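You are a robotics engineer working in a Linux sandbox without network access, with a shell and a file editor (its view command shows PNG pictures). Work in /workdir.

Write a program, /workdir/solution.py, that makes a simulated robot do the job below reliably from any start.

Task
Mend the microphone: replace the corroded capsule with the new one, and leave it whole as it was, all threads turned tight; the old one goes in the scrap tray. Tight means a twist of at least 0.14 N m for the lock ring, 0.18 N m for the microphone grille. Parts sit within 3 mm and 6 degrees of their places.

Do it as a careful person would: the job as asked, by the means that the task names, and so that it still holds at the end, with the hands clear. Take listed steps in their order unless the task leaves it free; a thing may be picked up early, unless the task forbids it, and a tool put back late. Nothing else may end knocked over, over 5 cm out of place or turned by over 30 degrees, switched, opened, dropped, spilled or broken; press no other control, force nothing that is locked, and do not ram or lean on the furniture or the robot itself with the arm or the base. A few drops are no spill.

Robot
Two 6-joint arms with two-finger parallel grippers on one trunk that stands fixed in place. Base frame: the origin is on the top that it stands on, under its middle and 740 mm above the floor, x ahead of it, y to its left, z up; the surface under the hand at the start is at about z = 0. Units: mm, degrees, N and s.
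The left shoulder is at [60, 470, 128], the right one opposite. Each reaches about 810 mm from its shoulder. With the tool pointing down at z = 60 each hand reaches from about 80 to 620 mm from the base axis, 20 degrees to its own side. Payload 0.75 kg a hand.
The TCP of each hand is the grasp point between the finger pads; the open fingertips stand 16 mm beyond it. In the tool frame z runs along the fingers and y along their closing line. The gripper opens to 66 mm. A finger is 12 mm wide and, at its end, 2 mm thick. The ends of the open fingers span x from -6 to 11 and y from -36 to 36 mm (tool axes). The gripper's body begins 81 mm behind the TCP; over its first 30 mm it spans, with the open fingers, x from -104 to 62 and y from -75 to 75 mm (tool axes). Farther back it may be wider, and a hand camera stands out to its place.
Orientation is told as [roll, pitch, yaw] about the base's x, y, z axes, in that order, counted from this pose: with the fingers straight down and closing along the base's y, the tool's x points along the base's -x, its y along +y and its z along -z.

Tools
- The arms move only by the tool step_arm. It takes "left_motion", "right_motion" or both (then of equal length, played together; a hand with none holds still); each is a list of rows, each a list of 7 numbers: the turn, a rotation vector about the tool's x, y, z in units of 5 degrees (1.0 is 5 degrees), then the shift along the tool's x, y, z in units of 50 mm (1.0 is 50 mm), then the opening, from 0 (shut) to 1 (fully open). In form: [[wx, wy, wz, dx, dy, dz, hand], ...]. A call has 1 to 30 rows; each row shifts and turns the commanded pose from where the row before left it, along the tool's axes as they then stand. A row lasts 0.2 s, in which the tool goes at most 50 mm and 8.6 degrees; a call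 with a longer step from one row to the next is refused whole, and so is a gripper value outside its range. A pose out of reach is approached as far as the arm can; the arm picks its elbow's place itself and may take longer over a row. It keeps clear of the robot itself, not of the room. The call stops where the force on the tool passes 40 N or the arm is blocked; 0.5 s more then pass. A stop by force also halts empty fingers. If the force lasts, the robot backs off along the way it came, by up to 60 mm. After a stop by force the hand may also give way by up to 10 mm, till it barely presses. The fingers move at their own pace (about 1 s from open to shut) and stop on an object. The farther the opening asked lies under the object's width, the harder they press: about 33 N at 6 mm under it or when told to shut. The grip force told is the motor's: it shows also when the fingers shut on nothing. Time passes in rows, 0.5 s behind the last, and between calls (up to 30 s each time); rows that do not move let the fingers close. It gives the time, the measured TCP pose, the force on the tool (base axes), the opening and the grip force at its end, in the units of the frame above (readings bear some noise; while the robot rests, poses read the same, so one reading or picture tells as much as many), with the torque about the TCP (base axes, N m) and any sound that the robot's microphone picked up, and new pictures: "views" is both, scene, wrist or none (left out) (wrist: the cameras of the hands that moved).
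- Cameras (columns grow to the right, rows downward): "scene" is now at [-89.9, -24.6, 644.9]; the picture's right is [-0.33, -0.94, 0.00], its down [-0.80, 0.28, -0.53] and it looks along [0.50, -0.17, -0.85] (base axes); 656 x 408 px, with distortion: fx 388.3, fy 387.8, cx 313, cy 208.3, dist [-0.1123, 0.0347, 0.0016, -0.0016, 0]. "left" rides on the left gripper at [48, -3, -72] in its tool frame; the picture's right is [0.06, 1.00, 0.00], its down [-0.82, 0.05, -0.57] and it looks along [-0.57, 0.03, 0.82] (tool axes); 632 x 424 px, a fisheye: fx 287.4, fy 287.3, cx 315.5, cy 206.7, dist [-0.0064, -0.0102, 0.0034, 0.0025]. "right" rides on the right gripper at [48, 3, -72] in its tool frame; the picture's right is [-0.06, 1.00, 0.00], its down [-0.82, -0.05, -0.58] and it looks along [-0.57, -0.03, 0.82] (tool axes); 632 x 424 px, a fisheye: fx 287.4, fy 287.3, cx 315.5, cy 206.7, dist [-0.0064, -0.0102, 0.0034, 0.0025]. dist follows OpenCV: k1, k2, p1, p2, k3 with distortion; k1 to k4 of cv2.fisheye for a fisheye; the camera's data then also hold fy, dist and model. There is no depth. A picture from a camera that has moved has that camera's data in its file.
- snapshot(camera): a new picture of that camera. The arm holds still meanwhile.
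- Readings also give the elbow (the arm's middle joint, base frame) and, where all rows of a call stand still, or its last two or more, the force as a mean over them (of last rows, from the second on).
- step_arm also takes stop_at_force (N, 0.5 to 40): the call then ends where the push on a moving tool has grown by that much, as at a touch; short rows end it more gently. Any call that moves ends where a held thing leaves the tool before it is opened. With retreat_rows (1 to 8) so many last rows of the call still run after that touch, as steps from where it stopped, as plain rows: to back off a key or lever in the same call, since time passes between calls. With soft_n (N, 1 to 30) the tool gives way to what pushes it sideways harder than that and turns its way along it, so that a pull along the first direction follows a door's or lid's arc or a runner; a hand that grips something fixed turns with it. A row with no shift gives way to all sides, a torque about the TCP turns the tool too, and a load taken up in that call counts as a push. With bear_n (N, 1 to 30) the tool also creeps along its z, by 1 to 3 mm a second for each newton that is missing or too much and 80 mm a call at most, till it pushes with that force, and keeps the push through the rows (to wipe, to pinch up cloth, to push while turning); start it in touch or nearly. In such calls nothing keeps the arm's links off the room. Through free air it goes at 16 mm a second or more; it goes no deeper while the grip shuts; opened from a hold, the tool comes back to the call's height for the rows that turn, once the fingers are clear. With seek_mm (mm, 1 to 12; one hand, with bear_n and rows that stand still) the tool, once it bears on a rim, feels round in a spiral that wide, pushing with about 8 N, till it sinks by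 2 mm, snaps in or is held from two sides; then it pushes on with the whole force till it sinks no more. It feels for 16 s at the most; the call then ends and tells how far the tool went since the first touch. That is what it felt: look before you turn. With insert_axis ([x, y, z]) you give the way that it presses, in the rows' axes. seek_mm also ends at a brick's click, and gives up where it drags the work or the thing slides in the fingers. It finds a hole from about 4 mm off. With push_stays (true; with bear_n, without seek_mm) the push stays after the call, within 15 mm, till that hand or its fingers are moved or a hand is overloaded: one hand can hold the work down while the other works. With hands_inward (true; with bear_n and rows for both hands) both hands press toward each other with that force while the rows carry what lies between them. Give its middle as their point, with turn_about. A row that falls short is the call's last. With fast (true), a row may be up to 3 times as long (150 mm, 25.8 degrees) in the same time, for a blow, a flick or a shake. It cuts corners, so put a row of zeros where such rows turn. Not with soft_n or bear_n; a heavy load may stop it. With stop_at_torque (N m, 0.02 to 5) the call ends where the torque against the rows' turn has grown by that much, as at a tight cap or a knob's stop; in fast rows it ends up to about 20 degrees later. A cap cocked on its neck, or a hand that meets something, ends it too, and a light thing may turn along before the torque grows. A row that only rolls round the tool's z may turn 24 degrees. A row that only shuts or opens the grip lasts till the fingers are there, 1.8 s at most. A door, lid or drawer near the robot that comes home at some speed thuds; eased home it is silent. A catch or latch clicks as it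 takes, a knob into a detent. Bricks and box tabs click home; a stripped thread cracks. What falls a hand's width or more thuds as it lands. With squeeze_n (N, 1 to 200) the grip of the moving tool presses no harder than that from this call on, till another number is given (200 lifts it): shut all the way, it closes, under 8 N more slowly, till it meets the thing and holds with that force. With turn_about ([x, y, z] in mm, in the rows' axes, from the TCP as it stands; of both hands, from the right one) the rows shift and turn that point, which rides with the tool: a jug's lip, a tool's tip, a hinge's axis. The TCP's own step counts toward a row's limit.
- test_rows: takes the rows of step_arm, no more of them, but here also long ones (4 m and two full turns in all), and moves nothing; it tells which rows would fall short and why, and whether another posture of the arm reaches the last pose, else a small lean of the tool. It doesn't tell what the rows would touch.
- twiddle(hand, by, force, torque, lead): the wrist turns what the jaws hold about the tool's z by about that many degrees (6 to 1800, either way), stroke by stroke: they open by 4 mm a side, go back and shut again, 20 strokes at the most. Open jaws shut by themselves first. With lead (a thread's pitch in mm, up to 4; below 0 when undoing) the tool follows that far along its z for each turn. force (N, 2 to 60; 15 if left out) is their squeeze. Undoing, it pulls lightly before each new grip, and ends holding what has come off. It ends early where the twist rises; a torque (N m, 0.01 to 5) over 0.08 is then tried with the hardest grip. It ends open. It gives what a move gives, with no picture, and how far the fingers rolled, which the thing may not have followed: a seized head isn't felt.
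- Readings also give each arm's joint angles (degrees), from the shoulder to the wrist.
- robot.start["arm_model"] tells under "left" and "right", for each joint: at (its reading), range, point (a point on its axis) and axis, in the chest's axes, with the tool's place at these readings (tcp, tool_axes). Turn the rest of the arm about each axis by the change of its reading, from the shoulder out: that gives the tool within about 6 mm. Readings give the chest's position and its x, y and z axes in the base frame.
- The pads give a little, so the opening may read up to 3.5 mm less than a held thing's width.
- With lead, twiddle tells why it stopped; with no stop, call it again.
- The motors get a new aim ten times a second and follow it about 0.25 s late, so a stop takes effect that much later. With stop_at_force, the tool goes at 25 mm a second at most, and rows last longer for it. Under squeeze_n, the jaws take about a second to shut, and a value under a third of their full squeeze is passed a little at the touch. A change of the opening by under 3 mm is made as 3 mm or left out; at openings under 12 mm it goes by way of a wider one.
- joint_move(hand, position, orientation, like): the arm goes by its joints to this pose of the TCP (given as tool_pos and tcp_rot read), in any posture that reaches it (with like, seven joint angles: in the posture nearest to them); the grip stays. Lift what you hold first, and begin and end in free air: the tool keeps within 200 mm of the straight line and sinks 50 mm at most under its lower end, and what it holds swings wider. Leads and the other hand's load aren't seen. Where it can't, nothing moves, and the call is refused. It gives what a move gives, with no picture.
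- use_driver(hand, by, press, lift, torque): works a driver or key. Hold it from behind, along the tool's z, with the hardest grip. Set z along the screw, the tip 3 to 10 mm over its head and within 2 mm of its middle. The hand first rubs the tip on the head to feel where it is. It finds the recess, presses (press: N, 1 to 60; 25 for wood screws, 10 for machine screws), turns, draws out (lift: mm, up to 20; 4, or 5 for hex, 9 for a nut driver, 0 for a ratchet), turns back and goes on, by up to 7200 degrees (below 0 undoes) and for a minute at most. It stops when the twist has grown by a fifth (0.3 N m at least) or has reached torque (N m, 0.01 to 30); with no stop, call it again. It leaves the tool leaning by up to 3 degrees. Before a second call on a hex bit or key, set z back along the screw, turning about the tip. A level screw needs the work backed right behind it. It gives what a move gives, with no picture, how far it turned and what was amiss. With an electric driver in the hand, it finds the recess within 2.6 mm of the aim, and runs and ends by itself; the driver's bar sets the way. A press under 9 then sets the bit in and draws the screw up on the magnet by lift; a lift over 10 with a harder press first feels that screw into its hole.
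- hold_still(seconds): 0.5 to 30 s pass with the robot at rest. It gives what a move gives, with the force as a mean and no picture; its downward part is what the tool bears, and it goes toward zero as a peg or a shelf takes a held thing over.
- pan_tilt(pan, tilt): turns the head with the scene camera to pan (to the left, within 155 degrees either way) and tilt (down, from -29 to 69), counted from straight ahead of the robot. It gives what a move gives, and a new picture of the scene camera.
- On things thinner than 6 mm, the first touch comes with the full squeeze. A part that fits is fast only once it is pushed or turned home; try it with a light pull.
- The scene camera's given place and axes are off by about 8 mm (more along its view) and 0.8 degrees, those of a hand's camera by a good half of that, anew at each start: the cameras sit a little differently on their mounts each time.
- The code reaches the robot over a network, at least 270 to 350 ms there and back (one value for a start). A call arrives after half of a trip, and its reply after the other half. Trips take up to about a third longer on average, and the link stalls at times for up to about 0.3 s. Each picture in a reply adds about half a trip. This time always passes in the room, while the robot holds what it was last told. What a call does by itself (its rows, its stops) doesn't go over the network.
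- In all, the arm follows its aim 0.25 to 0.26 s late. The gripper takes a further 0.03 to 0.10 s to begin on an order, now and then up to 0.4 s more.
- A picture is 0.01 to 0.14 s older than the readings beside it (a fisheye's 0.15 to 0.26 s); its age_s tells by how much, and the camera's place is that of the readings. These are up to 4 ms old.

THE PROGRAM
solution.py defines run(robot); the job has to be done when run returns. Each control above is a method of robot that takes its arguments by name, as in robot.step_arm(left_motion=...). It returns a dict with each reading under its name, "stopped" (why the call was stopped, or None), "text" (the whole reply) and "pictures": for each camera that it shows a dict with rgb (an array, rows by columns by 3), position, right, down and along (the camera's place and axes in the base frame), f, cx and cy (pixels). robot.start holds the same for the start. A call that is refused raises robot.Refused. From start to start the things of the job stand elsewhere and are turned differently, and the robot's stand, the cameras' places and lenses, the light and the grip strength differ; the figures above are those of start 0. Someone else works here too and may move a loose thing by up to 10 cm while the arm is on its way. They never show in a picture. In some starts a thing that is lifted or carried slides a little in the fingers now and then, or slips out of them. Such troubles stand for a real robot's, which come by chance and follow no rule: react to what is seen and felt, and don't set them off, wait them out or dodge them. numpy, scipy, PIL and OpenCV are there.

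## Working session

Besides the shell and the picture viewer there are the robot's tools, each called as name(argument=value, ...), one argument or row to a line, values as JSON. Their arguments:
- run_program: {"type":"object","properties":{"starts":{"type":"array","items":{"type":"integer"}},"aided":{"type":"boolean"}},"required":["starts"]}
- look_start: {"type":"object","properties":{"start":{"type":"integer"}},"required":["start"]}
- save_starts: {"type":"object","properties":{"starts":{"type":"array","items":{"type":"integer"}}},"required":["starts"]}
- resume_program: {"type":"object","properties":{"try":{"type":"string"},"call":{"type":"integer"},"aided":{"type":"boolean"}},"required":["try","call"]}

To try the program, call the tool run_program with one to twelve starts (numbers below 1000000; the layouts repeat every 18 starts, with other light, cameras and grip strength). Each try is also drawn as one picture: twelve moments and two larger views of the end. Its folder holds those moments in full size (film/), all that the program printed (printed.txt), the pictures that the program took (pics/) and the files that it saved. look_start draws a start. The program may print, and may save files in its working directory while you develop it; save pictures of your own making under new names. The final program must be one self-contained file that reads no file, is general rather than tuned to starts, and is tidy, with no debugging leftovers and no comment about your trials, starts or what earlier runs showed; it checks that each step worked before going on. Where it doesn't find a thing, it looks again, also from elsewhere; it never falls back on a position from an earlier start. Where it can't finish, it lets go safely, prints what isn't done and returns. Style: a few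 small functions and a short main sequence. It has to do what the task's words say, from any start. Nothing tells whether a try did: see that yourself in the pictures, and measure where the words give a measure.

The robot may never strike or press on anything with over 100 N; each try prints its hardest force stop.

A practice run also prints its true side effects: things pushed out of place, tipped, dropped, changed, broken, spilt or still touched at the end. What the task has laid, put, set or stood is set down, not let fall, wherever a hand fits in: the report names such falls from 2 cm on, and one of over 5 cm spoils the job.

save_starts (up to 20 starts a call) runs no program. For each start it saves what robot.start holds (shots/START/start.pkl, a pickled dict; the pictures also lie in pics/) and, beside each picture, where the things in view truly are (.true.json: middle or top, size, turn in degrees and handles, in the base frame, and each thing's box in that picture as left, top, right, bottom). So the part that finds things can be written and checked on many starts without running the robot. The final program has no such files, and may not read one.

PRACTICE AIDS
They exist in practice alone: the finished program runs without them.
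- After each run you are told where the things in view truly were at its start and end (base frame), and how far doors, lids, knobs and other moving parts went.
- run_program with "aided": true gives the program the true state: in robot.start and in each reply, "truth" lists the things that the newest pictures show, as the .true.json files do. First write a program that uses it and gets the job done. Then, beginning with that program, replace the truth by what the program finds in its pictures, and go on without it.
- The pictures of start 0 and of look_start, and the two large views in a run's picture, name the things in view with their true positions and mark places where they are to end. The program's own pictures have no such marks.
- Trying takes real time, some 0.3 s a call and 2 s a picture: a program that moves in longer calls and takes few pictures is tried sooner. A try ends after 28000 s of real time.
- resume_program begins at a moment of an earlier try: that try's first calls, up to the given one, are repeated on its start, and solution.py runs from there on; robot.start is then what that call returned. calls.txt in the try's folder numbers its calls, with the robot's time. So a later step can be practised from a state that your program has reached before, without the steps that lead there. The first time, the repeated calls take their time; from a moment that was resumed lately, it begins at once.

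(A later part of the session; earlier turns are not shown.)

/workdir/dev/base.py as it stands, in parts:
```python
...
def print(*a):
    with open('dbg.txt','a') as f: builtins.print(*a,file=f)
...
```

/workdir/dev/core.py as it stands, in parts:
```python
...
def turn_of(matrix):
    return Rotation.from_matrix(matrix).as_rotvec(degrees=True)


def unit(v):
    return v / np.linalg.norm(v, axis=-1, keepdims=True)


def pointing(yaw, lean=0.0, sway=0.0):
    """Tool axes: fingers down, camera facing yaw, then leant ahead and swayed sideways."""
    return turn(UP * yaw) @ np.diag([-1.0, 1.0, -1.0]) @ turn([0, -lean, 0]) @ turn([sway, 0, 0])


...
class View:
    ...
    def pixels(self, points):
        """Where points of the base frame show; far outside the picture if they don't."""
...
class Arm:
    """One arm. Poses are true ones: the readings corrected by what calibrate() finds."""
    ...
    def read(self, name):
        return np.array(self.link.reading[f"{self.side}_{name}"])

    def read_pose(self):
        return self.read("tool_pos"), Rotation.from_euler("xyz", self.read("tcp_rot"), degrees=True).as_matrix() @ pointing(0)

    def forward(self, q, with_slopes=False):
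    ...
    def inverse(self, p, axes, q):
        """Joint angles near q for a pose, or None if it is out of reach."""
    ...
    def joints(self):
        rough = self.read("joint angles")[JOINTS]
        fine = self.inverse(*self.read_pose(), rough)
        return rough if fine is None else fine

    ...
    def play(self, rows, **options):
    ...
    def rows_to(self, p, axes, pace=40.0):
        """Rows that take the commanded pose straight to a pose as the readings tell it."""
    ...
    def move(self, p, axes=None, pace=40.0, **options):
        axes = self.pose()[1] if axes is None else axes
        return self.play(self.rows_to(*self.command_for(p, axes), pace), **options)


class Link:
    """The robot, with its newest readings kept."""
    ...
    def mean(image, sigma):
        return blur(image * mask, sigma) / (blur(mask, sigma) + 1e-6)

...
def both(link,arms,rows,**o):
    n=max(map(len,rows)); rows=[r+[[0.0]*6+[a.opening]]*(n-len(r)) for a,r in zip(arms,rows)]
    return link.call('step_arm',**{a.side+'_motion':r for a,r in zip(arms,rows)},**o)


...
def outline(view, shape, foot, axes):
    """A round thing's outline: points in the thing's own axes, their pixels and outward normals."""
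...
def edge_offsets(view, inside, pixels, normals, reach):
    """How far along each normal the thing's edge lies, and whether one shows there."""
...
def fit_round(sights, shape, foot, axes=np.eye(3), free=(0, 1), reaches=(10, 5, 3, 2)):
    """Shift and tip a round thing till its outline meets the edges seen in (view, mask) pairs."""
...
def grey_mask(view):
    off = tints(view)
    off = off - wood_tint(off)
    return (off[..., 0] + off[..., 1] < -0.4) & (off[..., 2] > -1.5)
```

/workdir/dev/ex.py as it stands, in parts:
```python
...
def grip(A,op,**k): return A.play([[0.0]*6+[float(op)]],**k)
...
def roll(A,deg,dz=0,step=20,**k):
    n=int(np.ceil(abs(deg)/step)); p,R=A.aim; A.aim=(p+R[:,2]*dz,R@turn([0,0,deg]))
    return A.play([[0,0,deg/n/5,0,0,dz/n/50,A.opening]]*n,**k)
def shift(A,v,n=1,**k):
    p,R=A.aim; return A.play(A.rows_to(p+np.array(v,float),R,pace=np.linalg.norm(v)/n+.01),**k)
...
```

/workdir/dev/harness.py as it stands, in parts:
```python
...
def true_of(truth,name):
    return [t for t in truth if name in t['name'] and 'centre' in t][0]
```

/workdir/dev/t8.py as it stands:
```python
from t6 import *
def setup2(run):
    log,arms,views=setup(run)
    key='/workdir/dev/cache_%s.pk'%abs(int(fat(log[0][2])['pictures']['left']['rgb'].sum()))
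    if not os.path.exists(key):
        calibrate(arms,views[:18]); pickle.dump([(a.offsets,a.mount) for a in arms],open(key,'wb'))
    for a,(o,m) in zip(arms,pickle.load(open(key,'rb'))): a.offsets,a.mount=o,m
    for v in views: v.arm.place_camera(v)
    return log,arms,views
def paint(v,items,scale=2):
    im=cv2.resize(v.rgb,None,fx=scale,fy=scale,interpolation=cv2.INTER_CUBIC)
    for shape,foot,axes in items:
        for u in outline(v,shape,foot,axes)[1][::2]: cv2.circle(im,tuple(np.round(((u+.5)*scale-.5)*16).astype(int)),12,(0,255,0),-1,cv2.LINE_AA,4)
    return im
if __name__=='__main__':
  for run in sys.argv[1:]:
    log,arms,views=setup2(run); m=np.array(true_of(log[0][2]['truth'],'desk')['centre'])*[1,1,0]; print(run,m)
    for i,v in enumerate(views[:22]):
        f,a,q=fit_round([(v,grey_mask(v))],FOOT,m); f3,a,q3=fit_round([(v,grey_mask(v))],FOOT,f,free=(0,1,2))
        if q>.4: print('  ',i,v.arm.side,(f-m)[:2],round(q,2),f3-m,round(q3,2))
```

```bash
cd /workdir; cat dev/t6.py dev/sheet.py; ls runs/007_start2 runs/007_start2/pics; cat runs/007_start2/dbg.txt | cut -c1-260
```

```text
import sys,time,os; os.chdir('/tmp')
sys.path.insert(0,'/workdir/dev')
from core import *; from harness import *
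def setup(run,n=18):
    log=read_log('/workdir/runs/'+run)
    class Rb: start=fat(log[0][2])
    link=Link(Rb); arms=[Arm(link,s) for s in ('left','right')]; views=[]
    for name,k,r in log[1:]:
        if 'left_tool_pos' in r: link.reading=r
        for a in arms:
            if a.side in r['pictures']: views.append(a.view(fat(r)))
    return log,arms,views
if __name__=='__main__':
  for run in sys.argv[1:]:
    log,arms,views=setup(run); t=time.time()
    x,med,n,c=calibrate(arms,views[:18]); print(run,med,n,c,time.time()-t); print(x.reshape(2,12))
    pickle.dump([(a.offsets,a.mount) for a in arms],open('/workdir/runs/'+run+'/cal.pk','wb'))
import sys
from PIL import Image, ImageDraw
def sheet(files,out,cols=2,scale=1.0,crop=None):
    ims=[]
    for f in files:
        im=Image.open(f).convert('RGB')
        if crop: im=im.crop(crop)
        im=im.resize((int(im.width*scale),int(im.height*scale)),Image.LANCZOS)
        ImageDraw.Draw(im).text((3,3),'/'.join(f.split('/')[-3:]).replace('/pics',''),fill=(255,255,0))
        ims.append(im)
    w=max(i.width for i in ims);h=max(i.height for i in ims)
    S=Image.new('RGB',(w*cols,h*((len(ims)+cols-1)//cols)))
    for k,i in enumerate(ims): S.paste(i,(w*(k%cols),h*(k//cols)))
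    S.save(out)
if __name__=='__main__':
    import argparse
    a=argparse.ArgumentParser();a.add_argument('files',nargs='+');a.add_argument('-c',type=int,default=2);a.add_argument('-s',type=float,default=1);a.add_argument('-o',default='/workdir/pics/s.png');a.add_argument('-k',default=None)
    a=a.parse_args()
    sheet(a.files,a.o,a.c,a.s,tuple(map(int,a.k.split(','))) if a.k else None)
runs/007_start2:
calls.txt
dbg.txt
film
film.png
log.pk
pics
printed.txt
solution.py

runs/007_start2/pics:
038_left.json
038_left.png
043_left.json
043_left.png
046_left.json
046_left.png
054_left.json
054_left.png
056_left.json
056_left.png
065_left.json
065_left.png
067_left.json
067_left.png
075_left.json
075_left.png
077_left.json
077_left.png
084_left.json
084_left.png
087_left.json
087_left.png
089_left.json
089_left.png
090_scene.json
090_scene.png
[23] above t=58.8 p=[176.1  14.5 201.9] z=[0.3 0.1] yaw=-75 F=[-0.9  1.7  0.9] T=[0.16 0.08 0.  ] w=65.9 g=0.1  
[28] around t=64.5 p=[175.1  17.2 137.1] z=[-0.2  0.5] yaw=-75 F=[-1.4  4.6 -0.3] T=[-0.16  0.    0.01] w=65.9 g=0.1  
[30] wound t=68.4 p=[175.2  17.2 136.8] z=[-0.3  0.5] yaw=133 F=[ 0.3 -2.3  1.8] T=[0.08 0.   0.  ] w=65.9 g=0.1  
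[  76.08   23.28   75.51   -1.61   81.85 -149.52]
[31] grip t=70.0 p=[171.8  15.1 137. ] z=[-0.5  0.1] yaw=132 F=[-0.6  0.5  0.6] T=[-0.22  0.14  0.05] w=51.3 g=18.6  
[32] turned t=73.8 p=[169.6  18.8 138. ] z=[-0.7  1.3] yaw=71 F=[-1.9  2.   7.9] T=[ 0.1   0.18 -0.06] w=49.7 g=19.0  
    T desk microphone [169.0, 18.0, 61.0] [124.0, 124.0, 120.0] yaw -114.0 tilt 1
    T microphone grille [169.0, 17.0, 136.0] [52.0, 52.0, 68.0] yaw 176.0 tilt 1
[34] pull t=76.3 p=[169.9  19.9 137.7] z=[-0.7  1.9] yaw=72 F=[ -2.4   9.5 -13.1] T=[-0.27 -0.13 -0.09] w=49.7 g=18.3  
    T desk microphone [169.0, 18.0, 61.0] [124.0, 124.0, 120.0] yaw -114.0 tilt 0
    T microphone grille [170.0, 18.0, 136.0] [52.0, 52.0, 68.0] yaw 177.0 tilt 0
[38] wound t=84.2 p=[174.   17.4 136.7] z=[-0.3  0.8] yaw=133 F=[-0.6  3.5 -0.3] T=[-0.17  0.   -0.01] w=65.6 g=0.1  
[  76.25   23.38   75.37   -1.68   82.17 -149.35]
[39] grip t=85.8 p=[167.1  15.6 136.9] z=[-0.7  0.7] yaw=132 F=[-2.5  3.6  0.4] T=[-0.18 -0.03  0.01] w=51.3 g=19.1  
[40] turned t=89.9 p=[167.1  15.6 137.1] z=[-0.7  0.8] yaw=71 F=[-4.   4.8 -6.1] T=[-0.3  -0.17 -0.05] w=51.3 g=18.8  
    T desk microphone [168.0, 18.0, 60.0] [124.0, 124.0, 120.0] yaw -114.0 tilt 0
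    T microphone grille [168.0, 18.0, 136.0] [52.0, 52.0, 68.0] yaw 102.0 tilt 0
[42] pull t=92.4 p=[168.   18.9 138.5] z=[-0.9  2.1] yaw=72 F=[ -3.1   8.9 -14. ] T=[-0.19 -0.06 -0.05] w=51.3 g=19.2  
    T desk microphone [168.0, 21.0, 61.0] [124.0, 124.0, 120.0] yaw -116.0 tilt 1
    T microphone grille [169.0, 21.0, 137.0] [52.0, 52.0, 68.0] yaw 102.0 tilt 1
[46] wound t=100.3 p=[174.   16.8 136.6] z=[-0.5  0.9] yaw=133 F=[0.8 0.  0.3] T=[ 0.05 -0.04  0.03] w=65.9 g=0.0  
[  76.19   23.58   75.07   -1.5    82.38 -149.84]
[47] grip t=101.9 p=[169.9  13.9 136.7] z=[-0.4  0.4] yaw=132 F=[-0.3 -7.7  1.4] T=[0.12 0.09 0.04] w=49.7 g=18.7  
[48] turned t=105.8 p=[161.1  14.7 137.4] z=[-1.1  0.8] yaw=70 F=[-4.4  1.7 -6.5] T=[ 0.01 -0.06 -0.01] w=48.9 g=16.2  
    T desk microphone [164.0, 24.0, 61.0] [124.0, 124.0, 120.0] yaw -118.0 tilt 1
    T microphone grille [165.0, 24.0, 137.0] [52.0, 52.0, 68.0] yaw 6.0 tilt 1
[50] pull t=108.2 p=[165.4  18.2 140.3] z=[-1.1  1.8] yaw=71 F=[ -4.2   8.3 -13.4] T=[-0.23  0.06 -0.02] w=48.9 g=16.6  
    T desk microphone [167.0, 25.0, 63.0] [124.0, 124.0, 120.0] yaw -117.0 tilt 3
    T microphone grille [170.0, 29.0, 140.0] [52.0, 52.0, 68.0] yaw 7.0 tilt 3
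[54] wound t=116.9 p=[173.5  17.6 137.4] z=[-0.5  1.2] yaw=132 F=[-0.7  1.7 -1.5] T=[-0.1   0.04  0.05] w=65.9 g=0.0  
[  76.26   23.56   74.95   -1.57   82.79 -149.97]
[55] grip t=118.4 p=[168.9  15.1 137. ] z=[-0.6  0.8] yaw=132 F=[-0.7 -4.6  0.1] T=[-0.03  0.06  0.04] w=49.7 g=18.5  
[56] turned t=122.3 p=[162.7  15.  139.2] z=[-1.   0.8] yaw=70 F=[-3.7  2.3 -6.7] T=[-0.22  0.   -0.02] w=49.7 g=19.2  
    T desk microphone [164.0, 21.0, 62.0] [124.0, 124.0, 120.0] yaw -112.0 tilt 2
    T microphone grille [166.0, 24.0, 139.0] [52.0, 52.0, 68.0] yaw 177.0 tilt 2
[58] pull t=124.8 p=[165.5  18.7 141.6] z=[-1.   1.9] yaw=71 F=[ -3.6   8.8 -13.9] T=[-0.17  0.04  0.02] w=49.7 g=18.4  
    T desk microphone [166.0, 23.0, 64.0] [124.0, 124.0, 120.0] yaw -112.0 tilt 4
    T microphone grille [170.0, 28.0, 141.0] [52.0, 52.0, 68.0] yaw 178.0 tilt 4
[62] wound t=132.4 p=[173.4  17.  138.8] z=[-0.3  1. ] yaw=133 F=[ 0.  -2.2 -0.9] T=[-0.11 -0.05 -0.01] w=65.6 g=0.1  
[  76.35   23.45   74.85   -1.72   82.75 -149.56]
[63] grip t=134.1 p=[165.4  14.2 139. ] z=[-0.9  0.6] yaw=132 F=[-2.8 -2.   0.2] T=[-0.08 -0.14  0.08] w=50.0 g=19.2  
[64] turned t=138.0 p=[162.4  14.8 141.4] z=[-1.   0.8] yaw=71 F=[-2.5 -0.6 -0.1] T=[-0.1   0.09  0.  ] w=49.7 g=18.2  
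    T desk microphone [162.0, 18.0, 60.0] [124.0, 124.0, 120.0] yaw -110.0 tilt 0
    T microphone grille [166.0, 23.0, 140.0] [52.0, 52.0, 68.0] yaw 0.0 tilt 6
[66] pull t=140.5 p=[163.4  15.  147.7] z=[-0.9  1.1] yaw=71 F=[-2.2  2.5 -3.8] T=[-0.15  0.06 -0.01] w=49.7 g=18.2  
    T desk microphone [162.0, 18.0, 60.0] [124.0, 124.0, 120.0] yaw -110.0 tilt 0
    T microphone grille [166.0, 23.0, 146.0] [52.0, 52.0, 68.0] yaw 0.0 tilt 6
[68] lift t=143.5 p=[170.9  18.  215.6] z=[-0.5  1.4] yaw=72 F=[-1.1  3.5 -4.3] T=[-0.12  0.   -0.01] w=49.7 g=18.1  
    T desk microphone [162.0, 18.0, 60.0] [124.0, 124.0, 120.0] yaw -110.0 tilt 0
    T new capsule [225.0, 170.0, 29.0] [26.0, 26.0, 36.0] yaw -90.0 tilt 0
    T foam sock [169.0, 22.0, 153.0] [36.0, 36.0, 30.0] yaw -62.0 tilt 28
    T lock ring [162.0, 18.0, 119.0] [38.0, 38.0, 15.0] yaw -110.0 tilt 0
    T microphone grille [174.0, 26.0, 215.0] [52.0, 52.0, 68.0] yaw 0.0 tilt 5
    T corroded capsule [163.0, 19.0, 127.0] [26.0, 26.0, 36.0] yaw -106.0 tilt 0
```

View /workdir/start0/pics/000_scene.png

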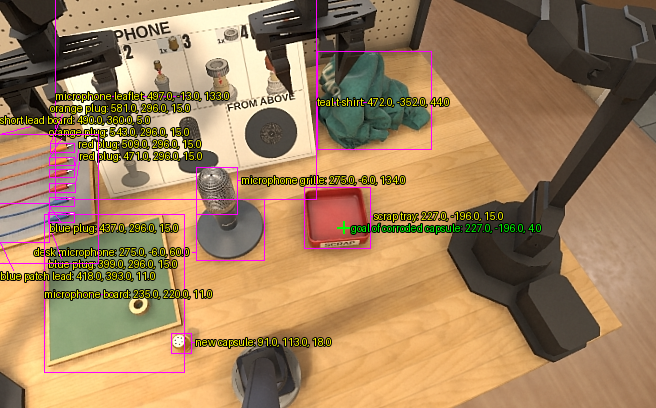

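```bash
cd /workdir; cat > dev/t9.py <<'E'
from t8 import *
data=[]
for run in ['005_start2','005_start4','005_start9','005_start14']:
    log,arms,views=setup2(run); m=np.array(true_of(log[0][2]['truth'],'desk')['centre'])*[1,1,0]
    vs=[]
    for v in views[:18]:
        f,a,q=fit_round([(v,grey_mask(v))],[(62,0),(62,9)],m)
        if q>.4: vs.append((v,grey_mask(v),f))
    data.append((m,vs))
shape=[(62,0),(62,9)]
feet=[np.mean([f for _,_,f in vs],0) for m,vs in data]
for it in range(3):
    E=[]
    for k,(m,vs) in enumerate(data):
        for v,mask,f in vs:
            pts,pix,nor=outline(v,shape,f,np.eye(3)); off,found=edge_offsets(v,mask,pix,nor,3)
            w=(pts[:,2]-shape[0][1])/(shape[1][1]-shape[0][1])
            E.append((k,v,unit(pts[found]*[1,1,0]),w[found],(pix+nor*off[:,None])[found],nor[found]))
    def res(x):
        out=[]
        for k,v,d,w,seen,n in E:
            r=x[0]*(1-w)+x[2]*w; z=x[1]*(1-w)+x[3]*w
            P=np.r_[x[4+2*k:6+2*k],0]+d*r[:,None]+UP*z[:,None]
            out.append(((v.pixels(P)-seen)*n).sum(1))
        return np.concatenate(out)
    fit=least_squares(res,np.r_[np.ravel(shape),np.ravel([f[:2] for f in feet])],loss='cauchy',f_scale=.5)
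    x=fit.x; shape=[tuple(x[:2]),tuple(x[2:4])]; print(x[:4],np.median(abs(fit.fun)))
for k,(m,vs) in enumerate(data):
    c=np.r_[x[4+2*k:6+2*k],0]; print('run',k,c-m)
    for v,mask,f in vs:
        f,a,q=fit_round([(v,mask)],shape,c); f3,a,q3=fit_round([(v,mask)],shape,c,free=(0,1,2)); print('   ',v.arm.side[0],(f-c)[:2].round(1),round(q,2),(f3-c).round(1),end=';')
    print()
E
python3 dev/t9.py
```

```text
[61.85  2.   61.74  9.86] 0.21443443705945625
[61.88  2.03 61.7   9.91] 0.21703848198145526
[61.89  2.04 61.69  9.93] 0.21675344198263977
run 0 [-1.21 -1.28  0.  ]
    l [0.3 0.2] 0.9 [ 0.2 -0.5 -1.1];    r [-0.4 -0.1] 0.88 [-0.4  0.3 -0.6];    l [ 0.  -0.4] 0.63 [-0.3 -0.8 -1.2];    r [-0.2  0.2] 0.54 [-0.6  0.8 -1.5];    l [ 0.  -0.7] 0.5 [-1.9 -1.8 -3.8];    r [0.3 0. ] 0.5 [-0.7  0.8 -1.8];    l [ 0.9 -0.6] 0.89 [ 0.7 -1.  -0.3];    r [0.3 1.2] 0.89 [ 0.9 -0.3  1.1];    l [0.3 0.3] 0.89 [ 0.4 -0.2 -0.4];    r [-0.  -0.2] 0.89 [-0.1 -0.9  0.5];    l [ 0.  -0.1] 0.83 [ 0.  -0.2 -0.2];    r [-0.7 -0.1] 0.85 [-0.7  0.  -0.3];    l [-0.3 -0.3] 0.65 [-0.6 -1.  -1. ];    r [-0.1  0.4] 0.89 [-0.1  0.6 -0.2];    l [-0.   0.3] 0.57 [ 0.3 -1.7 -2.1];    l [0.2 0.1] 0.91 [ 0.1 -0.4 -0.7];    r [-0.6 -0.2] 0.89 [-0.6  0.2 -0.6];
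run 1 [-7.21  2.31  0.  ]
    l [0.3 0.6] 0.89 [0.2 1.3 0.8];    r [-0.1 -0.3] 0.85 [-0.2 -0.6  0.6];    l [0.1 0.8] 0.48 [0.3 1.3 0.8];    r [-0.1 -0.2] 0.64 [ 0.1 -0.5  1.8];    r [-0.1 -0.4] 0.68 [-0.  -0.5  0.5];    l [0. 1.] 0.57 [3.5 8.  4.5];    r [-0.2  0.2] 0.78 [ 0.5 -0.9  1.2];    l [ 0.9 -0.3] 0.48 [ 1.7 -3.5 -2.3];    r [ 0.5 -0.1] 0.89 [ 0.2 -1.   0.9];    l [-0.   0.8] 0.47 [-0.2  1.4  1.1];    r [-0.2 -0.7] 0.81 [-0.2 -0.9  0.5];    l [0.2 0.8] 0.88 [0.2 1.5 0.9];    r [ 0.2 -0.6] 0.54 [ 0.  -0.3 -0.7];    l [ 1.1 -1.8] 0.51 [0.1 2.1 2.8];    r [0.2 0. ] 0.68 [ 0.  -0.6  0.8];    l [0.1 0.3] 0.89 [0.  1.4 1.2];    r [-0.2 -0.2] 0.86 [-0.2 -0.6  1. ];
run 2 [ 3.3  -2.75  0.  ]
    l [-0.4  0.5] 0.89 [-0.5  0.3 -0.2];    r [ 0.1 -0.1] 0.7 [ 0.   0.2 -0.7];    l [ 0.3 -0.6] 0.88 [ 0.4 -0.4  0.3];    r [0.1 0. ] 0.79 [ 0.1  0.1 -0.3];    r [ 0.2 -0. ] 0.83 [ 0.1  0.1 -0.4];    l [1.  2.2] 0.86 [ 0.9  2.  -0.1];    r [-0.   0.3] 0.89 [0.1 0.2 0.2];    l [-0.1  0.4] 0.82 [-0.3  2.2  1.1];    r [0.  0.1] 0.76 [ 2.6 14.7 -8.2];    l [-0.3 -0.4] 0.7 [-0.2  0.2  1. ];    r [-0.  -0.1] 0.72 [-0.  -0.2  0.3];    l [-0.1  0.1] 0.9 [-0.   0.4  0.3];    r [0.1 0.1] 0.84 [-0.   0.2 -0.5];    r [-0.2 -0.1] 0.47 [-0.5  1.1 -2.3];    l [-0.1 -0.7] 0.89 [0.  0.3 1.1];    r [-0.1 -0. ] 0.85 [-0.1 -0.1  0.1];
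run 3 [ 6.91 -0.62  0.  ]
    l [-0.4 -0.1] 0.88 [-0.4 -0.3 -0.3];    r [-0.5  0.2] 0.87 [-0.5  0.2 -0.1];    l [0.3 0.1] 0.49 [-0.2 -0.7 -1.4];    r [-0.3  0.2] 0.58 [-0.5  0.4 -0.7];    r [-0.  -0.1] 0.56 [-0.5  0.2 -1.3];    l [0.6 0.6] 0.85 [1.2 2.  0.9];    r [0.3 0.7] 0.88 [0.4 0.5 0.1];    l [0.4 0.2] 0.88 [0.1 1.5 1. ];    r [ 3.1 10.1] 0.46 [  6.5  22.2 -10.8];    l [ 0.1 -0.4] 0.87 [ 0.  -0.2  0.2];    r [-0.3 -0.3] 0.82 [-0.4 -0.6  0.8];    l [0.3 0. ] 0.73 [ 0.2 -0.3 -0.4];    r [0.1 0.1] 0.72 [ 0.   0.2 -0.2];    l [ 0.4 -0. ] 0.54 [ 0.4 -0.1 -0. ];    l [ 0.2 -0.2] 0.89 [ 0.2 -0.1  0.1];    r [-0.3 -0.3] 0.87 [-0.3 -0.3 -0. ];
```

```bash
cd /workdir; python3 dev/sheet.py runs/007_start2/pics/038_left.png runs/007_start2/pics/043_left.png runs/007_start2/pics/089_left.png runs/007_start2/pics/090_scene.png -c 2
```

```text
(no output)
```

View /workdir/pics/s.png

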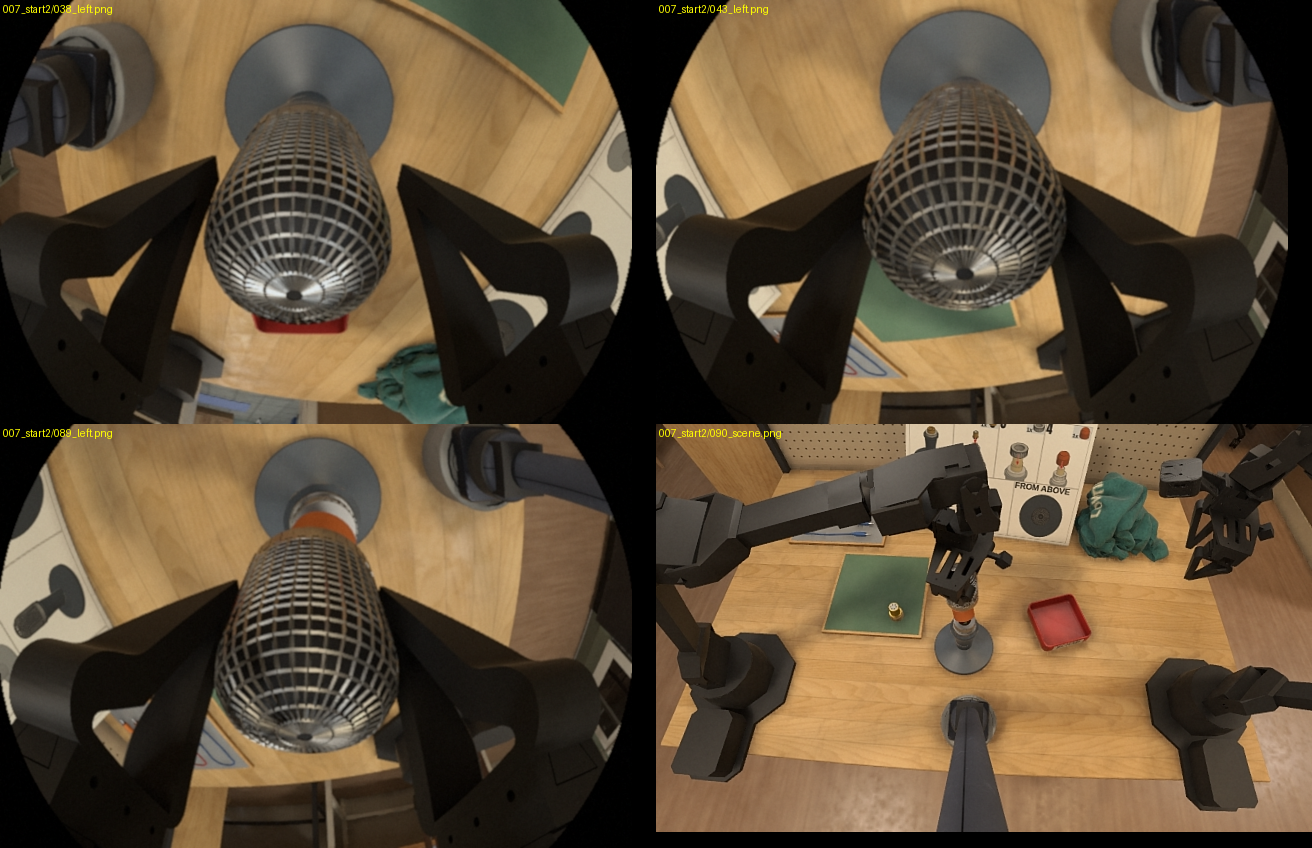

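```bash
cd /workdir; sed -i 's/^FOOT = .*/FOOT = [(62, 2), (62, 10)]/' dev/core.py; cat > solution.py <<'E'
import sys; sys.path.insert(0,'/workdir/dev')
from ex import *
def run(robot):
    dev=Dev(robot); link=Link(dev); arms=[Arm(link,s) for s in ('left','right')]
    both(link,arms,[a.rows_to(np.array([230,330*a.sign,260],float),pointing(-70*a.sign)) for a in arms])
    for A,P in ((arms[0],(230,0,215)),(arms[0],(200,230,120))):
        A.move(P,pointing(-75)); q0=A.inverse(*A.aim,A.joints()); dbg('pose',P,q0)
        def to(u,n=1,tag=''):
            A.play(A.rows_to(*A.forward(u),pace=40/n)); a=u-A.joints(); grip(A,1); b=u-A.joints(); dev.hold_still(seconds=3); link.reading=dev.last; c=u-A.joints()
            dbg(tag,a.round(2),b.round(2),c.round(2),A.read('wrist_force'))
        for s in (1.5,-1.5,1.5,-1.5): to(q0+s,tag=s)
        for s in (-1.3,-1.1,-.9,-.7,-.5,-.3,-.1,0,.1,.2): to(q0+s,tag=s)
E
```

```text
(no output)
```

run_program(
  starts=[2,7],
  aided=true,
)

```text
start 2: the program ran to its end; ended at 176 s after 87 calls; force stops 0; side effects: none; picture: runs/008_start2/film.png
truly, at the start (base frame, mm): desk microphone middle [176.0, 15.0, 60.0], turned -108.0 degrees; new capsule middle [225.0, 170.0, 29.0], turned -90.0 degrees; microphone grille middle [176.0, 15.0, 134.0], turned -108.0 degrees; scrap tray top [229.0, -184.0, 4.0], turned -71.0 degrees; scrap tray middle [229.0, -184.0, 15.0], turned -71.0 degrees; microphone board middle [285.0, 220.0, 11.0], turned -90.0 degrees; microphone leaflet middle [571.0, -28.0, 133.0], turned -95.0 degrees; blue plug middle [449.0, 296.0, 15.0], turned 49.0 degrees; blue plug middle [487.0, 296.0, 15.0], turned 42.0 degrees; red plug middle [521.0, 296.0, 15.0], turned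 42.0 degrees; teal t-shirt middle [522.0, -352.0, 44.0], its own corners (two of the hem, then the upper outer ends) [[428.0, -360.0, 4.0], [532.0, -334.0, 2.0], [441.0, -481.0, 12.0], [453.0, -293.0, 1.0]], the middle of its top edge [632.0, -384.0, 4.0], 12% lying open; red plug middle [559.0, 296.0, 15.0], turned 76.0 degrees; blue patch lead middle [468.0, 393.0, 11.0]
truly, at the end (base frame, mm): desk microphone middle [176.0, 15.0, 60.0], turned -108.0 degrees; new capsule middle [225.0, 170.0, 29.0], turned -90.0 degrees; microphone grille middle [176.0, 15.0, 134.0], turned -108.0 degrees; scrap tray top [229.0, -184.0, 4.0], turned -71.0 degrees; microphone board middle [285.0, 220.0, 11.0], turned -90.0 degrees; blue plug middle [449.0, 296.0, 15.0], turned 49.0 degrees; scrap tray middle [229.0, -184.0, 15.0], turned -71.0 degrees; blue plug middle [487.0, 296.0, 15.0], turned 42.0 degrees; blue patch lead middle [468.0, 393.0, 11.0]; red plug middle [521.0, 296.0, 15.0], turned 42.0 degrees; teal t-shirt middle [522.0, -352.0, 44.0], its own corners (two of the hem, then the upper outer ends) [[428.0, -360.0, 4.0], [532.0, -334.0, 2.0], [441.0, -481.0, 12.0], [453.0, -293.0, 1.0]], the middle of its top edge [632.0, -384.0, 4.0], 12% lying open; red plug middle [559.0, 296.0, 15.0], turned 76.0 degrees; short lead board middle [540.0, 360.0, 5.0], turned -90.0 degrees; red patch lead middle [540.0, 392.0, 11.0]; orange plug middle [593.0, 296.0, 15.0], turned 54.0 degrees

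start 7: the program ran to its end; ended at 176 s after 87 calls; force stops 0; side effects: none; picture: runs/008_start7/film.png
truly, at the start (base frame, mm): desk microphone middle [174.0, 61.0, 60.0], turned -115.0 degrees; new capsule middle [155.0, 221.0, 18.0], turned 115.0 degrees; microphone grille middle [174.0, 61.0, 134.0], turned -115.0 degrees; scrap tray top [197.0, -134.0, 4.0], turned -78.0 degrees; blue plug middle [449.0, 346.0, 15.0], turned 49.0 degrees; blue patch lead middle [468.0, 443.0, 11.0]; blue plug middle [487.0, 346.0, 15.0], turned 42.0 degrees; red plug middle [521.0, 346.0, 15.0], turned 42.0 degrees; red patch lead middle [540.0, 442.0, 11.0]; short lead board middle [540.0, 410.0, 5.0], turned -90.0 degrees; microphone board middle [285.0, 270.0, 11.0], turned -90.0 degrees; red plug middle [559.0, 346.0, 15.0], turned 76.0 degrees; orange plug middle [593.0, 346.0, 15.0], turned 54.0 degrees; orange patch lead middle [612.0, 443.0, 11.0]; orange plug middle [631.0, 346.0, 15.0], turned 153.0 degrees; teal t-shirt middle [522.0, -302.0, 44.0], its own corners (two of the hem, then the upper outer ends) [[428.0, -310.0, 4.0], [532.0, -283.0, 2.0], [441.0, -431.0, 12.0], [453.0, -243.0, 1.0]], the middle of its top edge [632.0, -334.0, 4.0], 12% lying open
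truly, at the end (base frame, mm): desk microphone middle [176.0, 62.0, 60.0], turned -114.0 degrees; new capsule middle [155.0, 221.0, 18.0], turned 115.0 degrees; microphone grille middle [176.0, 62.0, 134.0], turned -101.0 degrees; scrap tray top [197.0, -134.0, 4.0], turned -78.0 degrees; microphone board middle [285.0, 270.0, 11.0], turned -90.0 degrees; blue plug middle [449.0, 346.0, 15.0], turned 49.0 degrees; scrap tray middle [197.0, -134.0, 15.0], turned -78.0 degrees; blue plug middle [487.0, 346.0, 15.0], turned 42.0 degrees; red plug middle [521.0, 346.0, 15.0], turned 42.0 degrees; blue patch lead middle [468.0, 443.0, 11.0]; teal t-shirt middle [522.0, -302.0, 44.0], its own corners (two of the hem, then the upper outer ends) [[428.0, -310.0, 4.0], [532.0, -283.0, 2.0], [441.0, -431.0, 12.0], [453.0, -243.0, 1.0]], the middle of its top edge [632.0, -334.0, 4.0], 12% lying open; red plug middle [559.0, 346.0, 15.0], turned 76.0 degrees; short lead board middle [540.0, 410.0, 5.0], turned -90.0 degrees; red patch lead middle [540.0, 442.0, 11.0]; microphone leaflet middle [569.0, 13.0, 133.0], turned -91.0 degrees; orange plug middle [593.0, 346.0, 15.0], turned 54.0 degrees
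```

```bash
cd /workdir; for d in $(ls -d runs/008*); do cat $d/dbg.txt; done
```

```text
pose (230, 0, 215) [ 70.12  31.12  47.21  -0.01 101.71  -4.92]
1.5 [-0.27  0.67  0.18  0.37  0.28 -0.12] [-0.29  0.61  0.14  0.39  0.18 -0.15] [-0.3   0.66 -0.19  0.39  0.36 -0.15] [-0.1 -0.7  2. ]
-1.5 [-0.47 -1.42  0.08  0.02 -0.81 -0.88] [-0.46 -1.19  0.02  0.07 -0.47 -0.77] [-0.44 -1.11  0.13  0.05 -0.47 -0.76] [ 2.3 -4.4  0. ]
1.5 [-0.33  0.35  0.44  0.38  0.34 -0.08] [-0.31  0.32  0.35  0.28  0.36 -0.09] [-0.33  0.25  0.29  0.29  0.28 -0.1 ] [-0.4  0.   1.8]
-1.5 [-0.21 -0.91 -0.91 -0.02 -0.12 -0.55] [-0.21 -0.89 -0.84 -0.03 -0.11 -0.55] [-0.23 -0.79 -0.68  0.04 -0.07 -0.46] [ 1.4 -2.9 -1.6]
-1.3 [-0.02 -0.5  -0.38  0.22  0.05 -0.06] [-0.02 -0.52 -0.28  0.22 -0.02 -0.05] [-0.01 -0.56 -0.04  0.21 -0.13 -0.04] [ 0.6  1.7 -2.3]
-1.1 [ 0.15 -0.33  0.01  0.24 -0.14  0.1 ] [ 0.13 -0.31  0.01  0.24 -0.15  0.07] [ 0.11 -0.3   0.    0.24 -0.16  0.05] [ 0.7 -0.1 -0.1]
-0.9 [ 0.04 -0.08 -0.    0.37  0.11 -0.13] [ 0.02 -0.16  0.15  0.38 -0.05 -0.15] [ 0.03 -0.11  0.06  0.28 -0.03 -0.15] [ 0.4 -0.5 -0.4]
-0.7 [ 0.01  0.14  0.2   0.55 -0.41 -0.15] [ 0.    0.1   0.28  0.55 -0.46 -0.15] [ 0.02 -0.01  0.5   0.45 -0.58 -0.15] [-3.1  8.3 -3.9]
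-0.5 [ 0.16  0.09  0.56  0.27 -0.48 -0.09] [ 0.17  0.    0.7   0.18 -0.64 -0.09] [ 0.15  0.02  0.62  0.17 -0.57 -0.02] [-1.6  5.3 -2.3]
-0.3 [ 0.13  0.21  0.52  0.41 -0.36 -0.13] [ 0.12  0.21  0.48  0.41 -0.33 -0.14] [ 0.14  0.15  0.45  0.32 -0.34 -0.13] [-0.7  2.7 -0.7]
-0.1 [ 0.08  0.31  0.61  0.53 -0.16 -0.19] [ 0.07  0.34  0.5   0.53 -0.08 -0.2 ] [-0.    0.17  0.52  0.55 -0.14 -0.27] [0.3 0.4 1.4]
0 [ 0.12  0.04  0.62  0.17 -0.24 -0.05] [ 0.11  0.06  0.53  0.17 -0.18 -0.06] [ 0.09 -0.03  0.6   0.18 -0.25 -0.08] [ 0.   3.1 -0.6]
0.1 [ 0.18  0.16  0.24  0.3   0.02 -0.08] [ 0.17  0.07  0.34  0.3  -0.1  -0.09] [ 0.13  0.05  0.29  0.3  -0.02 -0.13] [-0.4  2.1  0.1]
0.2 [ 0.16 -0.11  0.45  0.35 -0.33 -0.11] [ 0.16 -0.1   0.42  0.35 -0.31 -0.11] [ 0.14 -0.08  0.31  0.35 -0.22 -0.13] [-0.2  1.7  0.8]
pose (200, 230, 120) [ 59.76 -11.14 123.5   -0.02  67.68 -15.28]
1.5 [-0.14  0.5   0.79  0.34 -0.12 -0.34] [-0.15  0.46  0.7   0.29 -0.21 -0.34] [-0.14  0.52  0.55  0.31 -0.21 -0.34] [-0.3  0.   1.4]
-1.5 [ 0.13 -0.4  -0.6  -0.25 -0.11  0.11] [ 0.14 -0.44 -0.41 -0.22 -0.04  0.2 ] [ 0.09 -0.37 -0.28 -0.18 -0.02  0.13] [ 0.3 -0.9 -1.9]
1.5 [0.4  0.85 0.27 0.09 0.28 0.29] [0.39 0.77 0.22 0.03 0.2  0.2 ] [0.25 0.76 0.08 0.07 0.16 0.05] [-0.3  0.3  0.8]
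-1.5 [-0.   -0.69 -0.36 -0.25 -0.07  0.07] [ 0.06 -0.68 -0.32 -0.12  0.14  0.17] [-0.   -0.64 -0.22 -0.07  0.22  0.09] [ 1.3 -0.6 -1.8]
-1.3 [ 0.19 -0.39 -0.03  0.14  0.38  0.08] [ 0.2  -0.39 -0.03  0.13  0.38  0.19] [ 0.17 -0.34 -0.04  0.14  0.34  0.16] [ 1.1 -2.4 -0.6]
-1.1 [ 0.09 -0.1   0.13  0.28  0.4   0.1 ] [ 0.05 -0.15  0.18  0.32  0.3   0.06] [ 0.1  -0.13  0.14  0.21  0.29  0.15] [ 1.  -0.3 -1.8]
-0.9 [-0.07  0.03  0.25  0.39  0.48 -0.51] [-0.08  0.07  0.17  0.39  0.52 -0.53] [-0.06  0.07  0.11  0.32  0.46 -0.47] [0.6 0.2 0.3]
-0.7 [ 0.07  0.24  0.33  0.22  0.18 -0.31] [ 0.06  0.25  0.29  0.22  0.2  -0.32] [ 0.09  0.22  0.24  0.15  0.15 -0.26] [-0.6  0.6  1.3]
-0.5 [ 0.3   0.25  0.49  0.05 -0.01 -0.03] [ 0.27  0.27  0.43  0.05  0.03 -0.05] [ 0.29  0.21  0.38 -0.02  0.   -0.01] [ 0.7 -0.4  0. ]
-0.3 [ 0.12  0.42  0.22  0.18  0.24 -0.28] [ 0.11  0.44  0.18  0.18  0.26 -0.28] [ 0.05  0.42  0.09  0.21  0.27 -0.35] [ 0.9 -1.   1.3]
-0.1 [ 0.23  0.64  0.18  0.16  0.29 -0.17] [ 0.22  0.61  0.17  0.19  0.23 -0.2 ] [ 0.27  0.59  0.07  0.11  0.23 -0.12] [-0.1 -0.1  1.6]
0 [-0.04  0.64  0.06  0.27  0.3  -0.35] [-0.05  0.65  0.01  0.27  0.34 -0.36] [-0.02  0.65 -0.11  0.19  0.34 -0.29] [ 0.8 -0.9  1.5]
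0.1 [-0.12  0.7  -0.02  0.28  0.19 -0.39] [-0.13  0.72 -0.06  0.28  0.21 -0.4 ] [-0.1   0.68 -0.11  0.2   0.17 -0.34] [-0.6 -0.7  2.2]
0.2 [-0.04  0.54  0.02  0.05 -0.21 -0.18] [-0.04  0.53  0.01  0.05 -0.19 -0.18] [-0.05  0.54 -0.04  0.05 -0.15 -0.19] [-0.8  0.   1.9]
pose (230, 0, 215) [ 70.11  31.12  47.21  -0.01 101.71  -4.93]
1.5 [-0.   -0.29  1.17  0.96 -0.53  0.36] [ 0.02 -0.33  1.16  0.87 -0.58  0.36] [ 0.01 -0.41  1.12  0.88 -0.67  0.35] [-0.4  1.2  2. ]
-1.5 [-0.44 -1.04 -1.58  0.75  0.06 -0.14] [-0.41 -1.09 -1.36  0.73  0.09 -0.12] [-0.38 -0.85 -1.46  0.69  0.25 -0.11] [ 0.4 -2.2 -2.8]
1.5 [-0.17  0.14  0.14  1.04  0.38  0.32] [-0.17  0.07  0.17  0.95  0.21  0.3 ] [-0.13  0.04 -0.01  0.87  0.23  0.31] [0.5 1.2 1. ]
-1.5 [-0.31 -1.1  -1.81  0.55  0.34 -0.16] [-0.29 -1.08 -1.76  0.53  0.36 -0.14] [-0.32 -0.98 -1.57  0.6   0.39 -0.16] [ 0.7 -2.8 -1.7]
-1.3 [-0.1  -0.62 -1.32  0.78  0.57  0.05] [-0.11 -0.67 -1.21  0.78  0.5   0.05] [-0.11 -0.71 -0.93  0.77  0.38  0.04] [-0.6 -0.3 -0.2]
-1.1 [-0.11 -0.44 -0.83  0.79  0.47  0.02] [-0.25 -0.49 -0.66  0.91  0.27  0.01] [-0.25 -0.48 -0.59  0.9   0.28  0.  ] [-2.6  7.1 -3.6]
-0.9 [-0.09 -0.22 -0.49  0.9   0.5   0.13] [-0.1  -0.2  -0.54  0.9   0.53  0.12] [-0.12 -0.26 -0.51  0.91  0.46  0.1 ] [ 0.5 -1.7  1.5]
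-0.7 [-0.24 -0.1  -0.29  1.16  0.27 -0.1 ] [-0.27 -0.07 -0.48  1.06  0.42 -0.14] [-0.25 -0.19 -0.4   1.07  0.36 -0.02] [ 1.1 -3.5  2.8]
-0.5 [-0.09  0.11 -0.41  0.77  0.52 -0.06] [-0.1   0.13 -0.49  0.77  0.58 -0.07] [-0.14 -0.19 -0.26  0.7   0.37 -0.11] [-1.8  6.  -2.9]
-0.3 [-0.12 -0.35  0.04  0.89 -0.09 -0.09] [-0.15 -0.34 -0.03  0.89 -0.03 -0.11] [-0.17 -0.38  0.02  0.89 -0.04 -0.13] [-1.3  6.8 -2.9]
-0.1 [-0.19 -0.3   0.32  1.   -0.02  0.03] [-0.21 -0.24  0.17  1.    0.06 -0.09] [-0.23 -0.27  0.12  1.01  0.04 -0.11] [-0.9  3.2 -0.7]
0 [-0.22 -0.28  0.35  1.02  0.01 -0.11] [-0.22 -0.26  0.29  1.02  0.06 -0.11] [-0.24 -0.21  0.09  1.03  0.11 -0.14] [-0.1  1.6  0.7]
0.1 [-0.13 -0.2   0.29  1.03  0.08 -0.04] [-0.14 -0.17  0.18  1.03  0.16 -0.05] [-0.19 -0.35  0.3   1.05  0.03 -0.09] [ 0.  -0.6  1.6]
0.2 [-0.14 -0.22 -0.35  1.09  0.24 -0.16] [-0.13 -0.16 -0.48  0.89  0.29  0.  ] [-0.15 -0.21 -0.37  0.89  0.24  0.09] [-1.3  5.3 -1.7]
pose (200, 230, 120) [ 59.73 -11.13 123.5   -0.02  67.67 -15.3 ]
1.5 [-0.28  0.49  0.7   1.12 -0.47 -0.57] [-0.23  0.5   0.63  1.04 -0.52 -0.5 ] [-0.29  0.44  0.57  1.09 -0.61 -0.57] [ 0.1 -0.5  1.2]
-1.5 [-0.46 -0.13 -0.38  0.67 -1.3  -0.7 ] [-0.33 -0.12 -0.18  0.64 -1.09 -0.57] [-0.36 -0.03 -0.1   0.69 -1.05 -0.61] [ 1.3 -2.  -1.8]
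1.5 [ 0.14  0.84  0.27  1.1  -0.2  -0.14] [ 0.17  0.81  0.23  1.02 -0.25 -0.09] [ 0.2   0.76  0.13  0.97 -0.31 -0.04] [ 0.  -0.9  1.8]
-1.5 [-0.08 -0.4  -0.7   0.5  -0.55 -0.38] [-0.03 -0.45 -0.5   0.46 -0.59 -0.21] [ 0.   -0.31 -0.43  0.46 -0.49 -0.19] [-0.4 -1.1 -1.8]
-1.3 [ 0.16 -0.07 -0.21  0.74 -0.22 -0.07] [ 0.17 -0.08 -0.19  0.74 -0.24 -0.05] [ 0.18 -0.16 -0.07  0.74 -0.28 -0.04] [ 1.1 -1.  -0.9]
-1.1 [ 0.23  0.07  0.13  0.84 -0.13  0.05] [ 0.21  0.1   0.08  0.84 -0.12  0.02] [ 0.25  0.08  0.01  0.77 -0.14  0.09] [ 0.2 -0.5  0. ]
-0.9 [0.23 0.3  0.05 0.91 0.06 0.1 ] [0.24 0.29 0.02 0.8  0.07 0.16] [ 0.18  0.28 -0.09  0.84  0.09  0.08] [ 1.9 -0.5  1. ]
-0.7 [0.32 0.36 0.09 0.59 0.1  0.2 ] [0.33 0.39 0.02 0.59 0.14 0.21] [ 0.23  0.32 -0.02  0.66  0.05  0.09] [-0.6  0.3  0.8]
-0.5 [ 0.29  0.43 -0.06  0.86  0.27  0.06] [ 0.29  0.44 -0.11  0.86  0.31  0.05] [ 0.3   0.32 -0.07  0.81  0.16  0.09] [ 0.7 -0.2  2.1]
-0.3 [0.38 0.37 0.04 0.63 0.4  0.31] [ 0.37  0.39 -0.02  0.63  0.44  0.3 ] [ 0.41  0.39 -0.08  0.59  0.27  0.26] [0.6 1.  0.9]
-0.1 [ 0.12  0.16  0.06  0.67  0.29 -0.08] [ 0.16  0.15  0.01  0.59  0.23 -0.01] [ 0.08  0.05  0.06  0.65  0.1  -0.11] [-1.4  1.  -0.1]
0 [ 0.08  0.03  0.13  0.78  0.24 -0.12] [ 0.06 -0.02  0.14  0.81  0.19 -0.15] [ 0.08 -0.05  0.11  0.73  0.13 -0.1 ] [-0.2  0.8  0.2]
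0.1 [-0.12  0.09  0.13  0.83  0.26 -0.3 ] [-0.12  0.11  0.06  0.83  0.3  -0.29] [-0.13  0.11  0.    0.86  0.27 -0.22] [ 1.1 -0.4  0.4]
0.2 [-0.33  0.11  0.12  0.94  0.13 -0.51] [-0.34  0.13  0.08  0.94  0.15 -0.52] [-0.35  0.12  0.01  0.96  0.14 -0.54] [-0.1  1.4  0.5]
```

```bash
cd /workdir; cat > solution.py <<'E'
import sys; sys.path.insert(0,'/workdir/dev')
from ex import *
def run(robot):
    dev=Dev(robot); link=Link(dev); arms=[Arm(link,s) for s in ('left','right')]
    both(link,arms,[a.rows_to(np.array([230,330*a.sign,260],float),pointing(-70*a.sign)) for a in arms])
    A=arms[0]; A.move((230,30,225),pointing(-75))
    def rep(tag):
        p,R=A.read_pose(); q=A.joints(); dbg(tag,link.reading['time_s'],(p-A.aim[0]).round(1),turn_of(R@A.aim[1].T).round(2),(A.inverse(*A.aim,q)-q).round(2),A.read('wrist_force'))
    for i in range(8): grip(A,1); rep('zero')
    for i in range(8): shift(A,[0,0,.05*(-1)**i]); rep('tiny')
    for i in range(6): roll(A,40*(-1)**i); rep('roll')
    for i in range(10): shift(A,[0,0,-2]); rep('down')
    for i in range(8): shift(A,[0,.5,0]); rep('y')
    for i in range(4): dev.hold_still(seconds=5); link.reading=dev.last; rep('hold')
E
```

```text
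(no output)
```

run_program(
  starts=[2],
)

```text
start 2: the program ran to its end; ended at 72 s after 46 calls; force stops 0; side effects: none; picture: runs/009_start2/film.png
truly, at the start (base frame, mm): desk microphone middle [176.0, 15.0, 60.0], turned -108.0 degrees; new capsule middle [225.0, 170.0, 29.0], turned -90.0 degrees; microphone grille middle [176.0, 15.0, 134.0], turned -108.0 degrees; scrap tray top [229.0, -184.0, 4.0], turned -71.0 degrees; scrap tray middle [229.0, -184.0, 15.0], turned -71.0 degrees; microphone board middle [285.0, 220.0, 11.0], turned -90.0 degrees; microphone leaflet middle [571.0, -28.0, 133.0], turned -95.0 degrees; blue plug middle [449.0, 296.0, 15.0], turned 49.0 degrees; blue plug middle [487.0, 296.0, 15.0], turned 42.0 degrees; red plug middle [521.0, 296.0, 15.0], turned 42.0 degrees; teal t-shirt middle [522.0, -352.0, 44.0], its own corners (two of the hem, then the upper outer ends) [[428.0, -360.0, 4.0], [532.0, -334.0, 2.0], [441.0, -481.0, 12.0], [453.0, -293.0, 1.0]], the middle of its top edge [632.0, -384.0, 4.0], 12% lying open; red plug middle [559.0, 296.0, 15.0], turned 76.0 degrees; blue patch lead middle [468.0, 393.0, 11.0]
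truly, at the end (base frame, mm): desk microphone middle [176.0, 15.0, 60.0], turned -108.0 degrees; new capsule middle [225.0, 170.0, 29.0], turned -90.0 degrees; microphone grille middle [176.0, 15.0, 134.0], turned -108.0 degrees; scrap tray top [229.0, -184.0, 4.0], turned -71.0 degrees; microphone board middle [285.0, 220.0, 11.0], turned -90.0 degrees; scrap tray middle [229.0, -184.0, 15.0], turned -71.0 degrees; teal t-shirt middle [522.0, -352.0, 44.0], its own corners (two of the hem, then the upper outer ends) [[428.0, -360.0, 4.0], [532.0, -334.0, 2.0], [441.0, -481.0, 12.0], [453.0, -293.0, 1.0]], the middle of its top edge [632.0, -384.0, 4.0], 12% lying open; microphone leaflet middle [571.0, -28.0, 133.0], turned -95.0 degrees; blue plug middle [449.0, 296.0, 15.0], turned 49.0 degrees; blue plug middle [487.0, 296.0, 15.0], turned 42.0 degrees; red plug middle [521.0, 296.0, 15.0], turned 42.0 degrees
```

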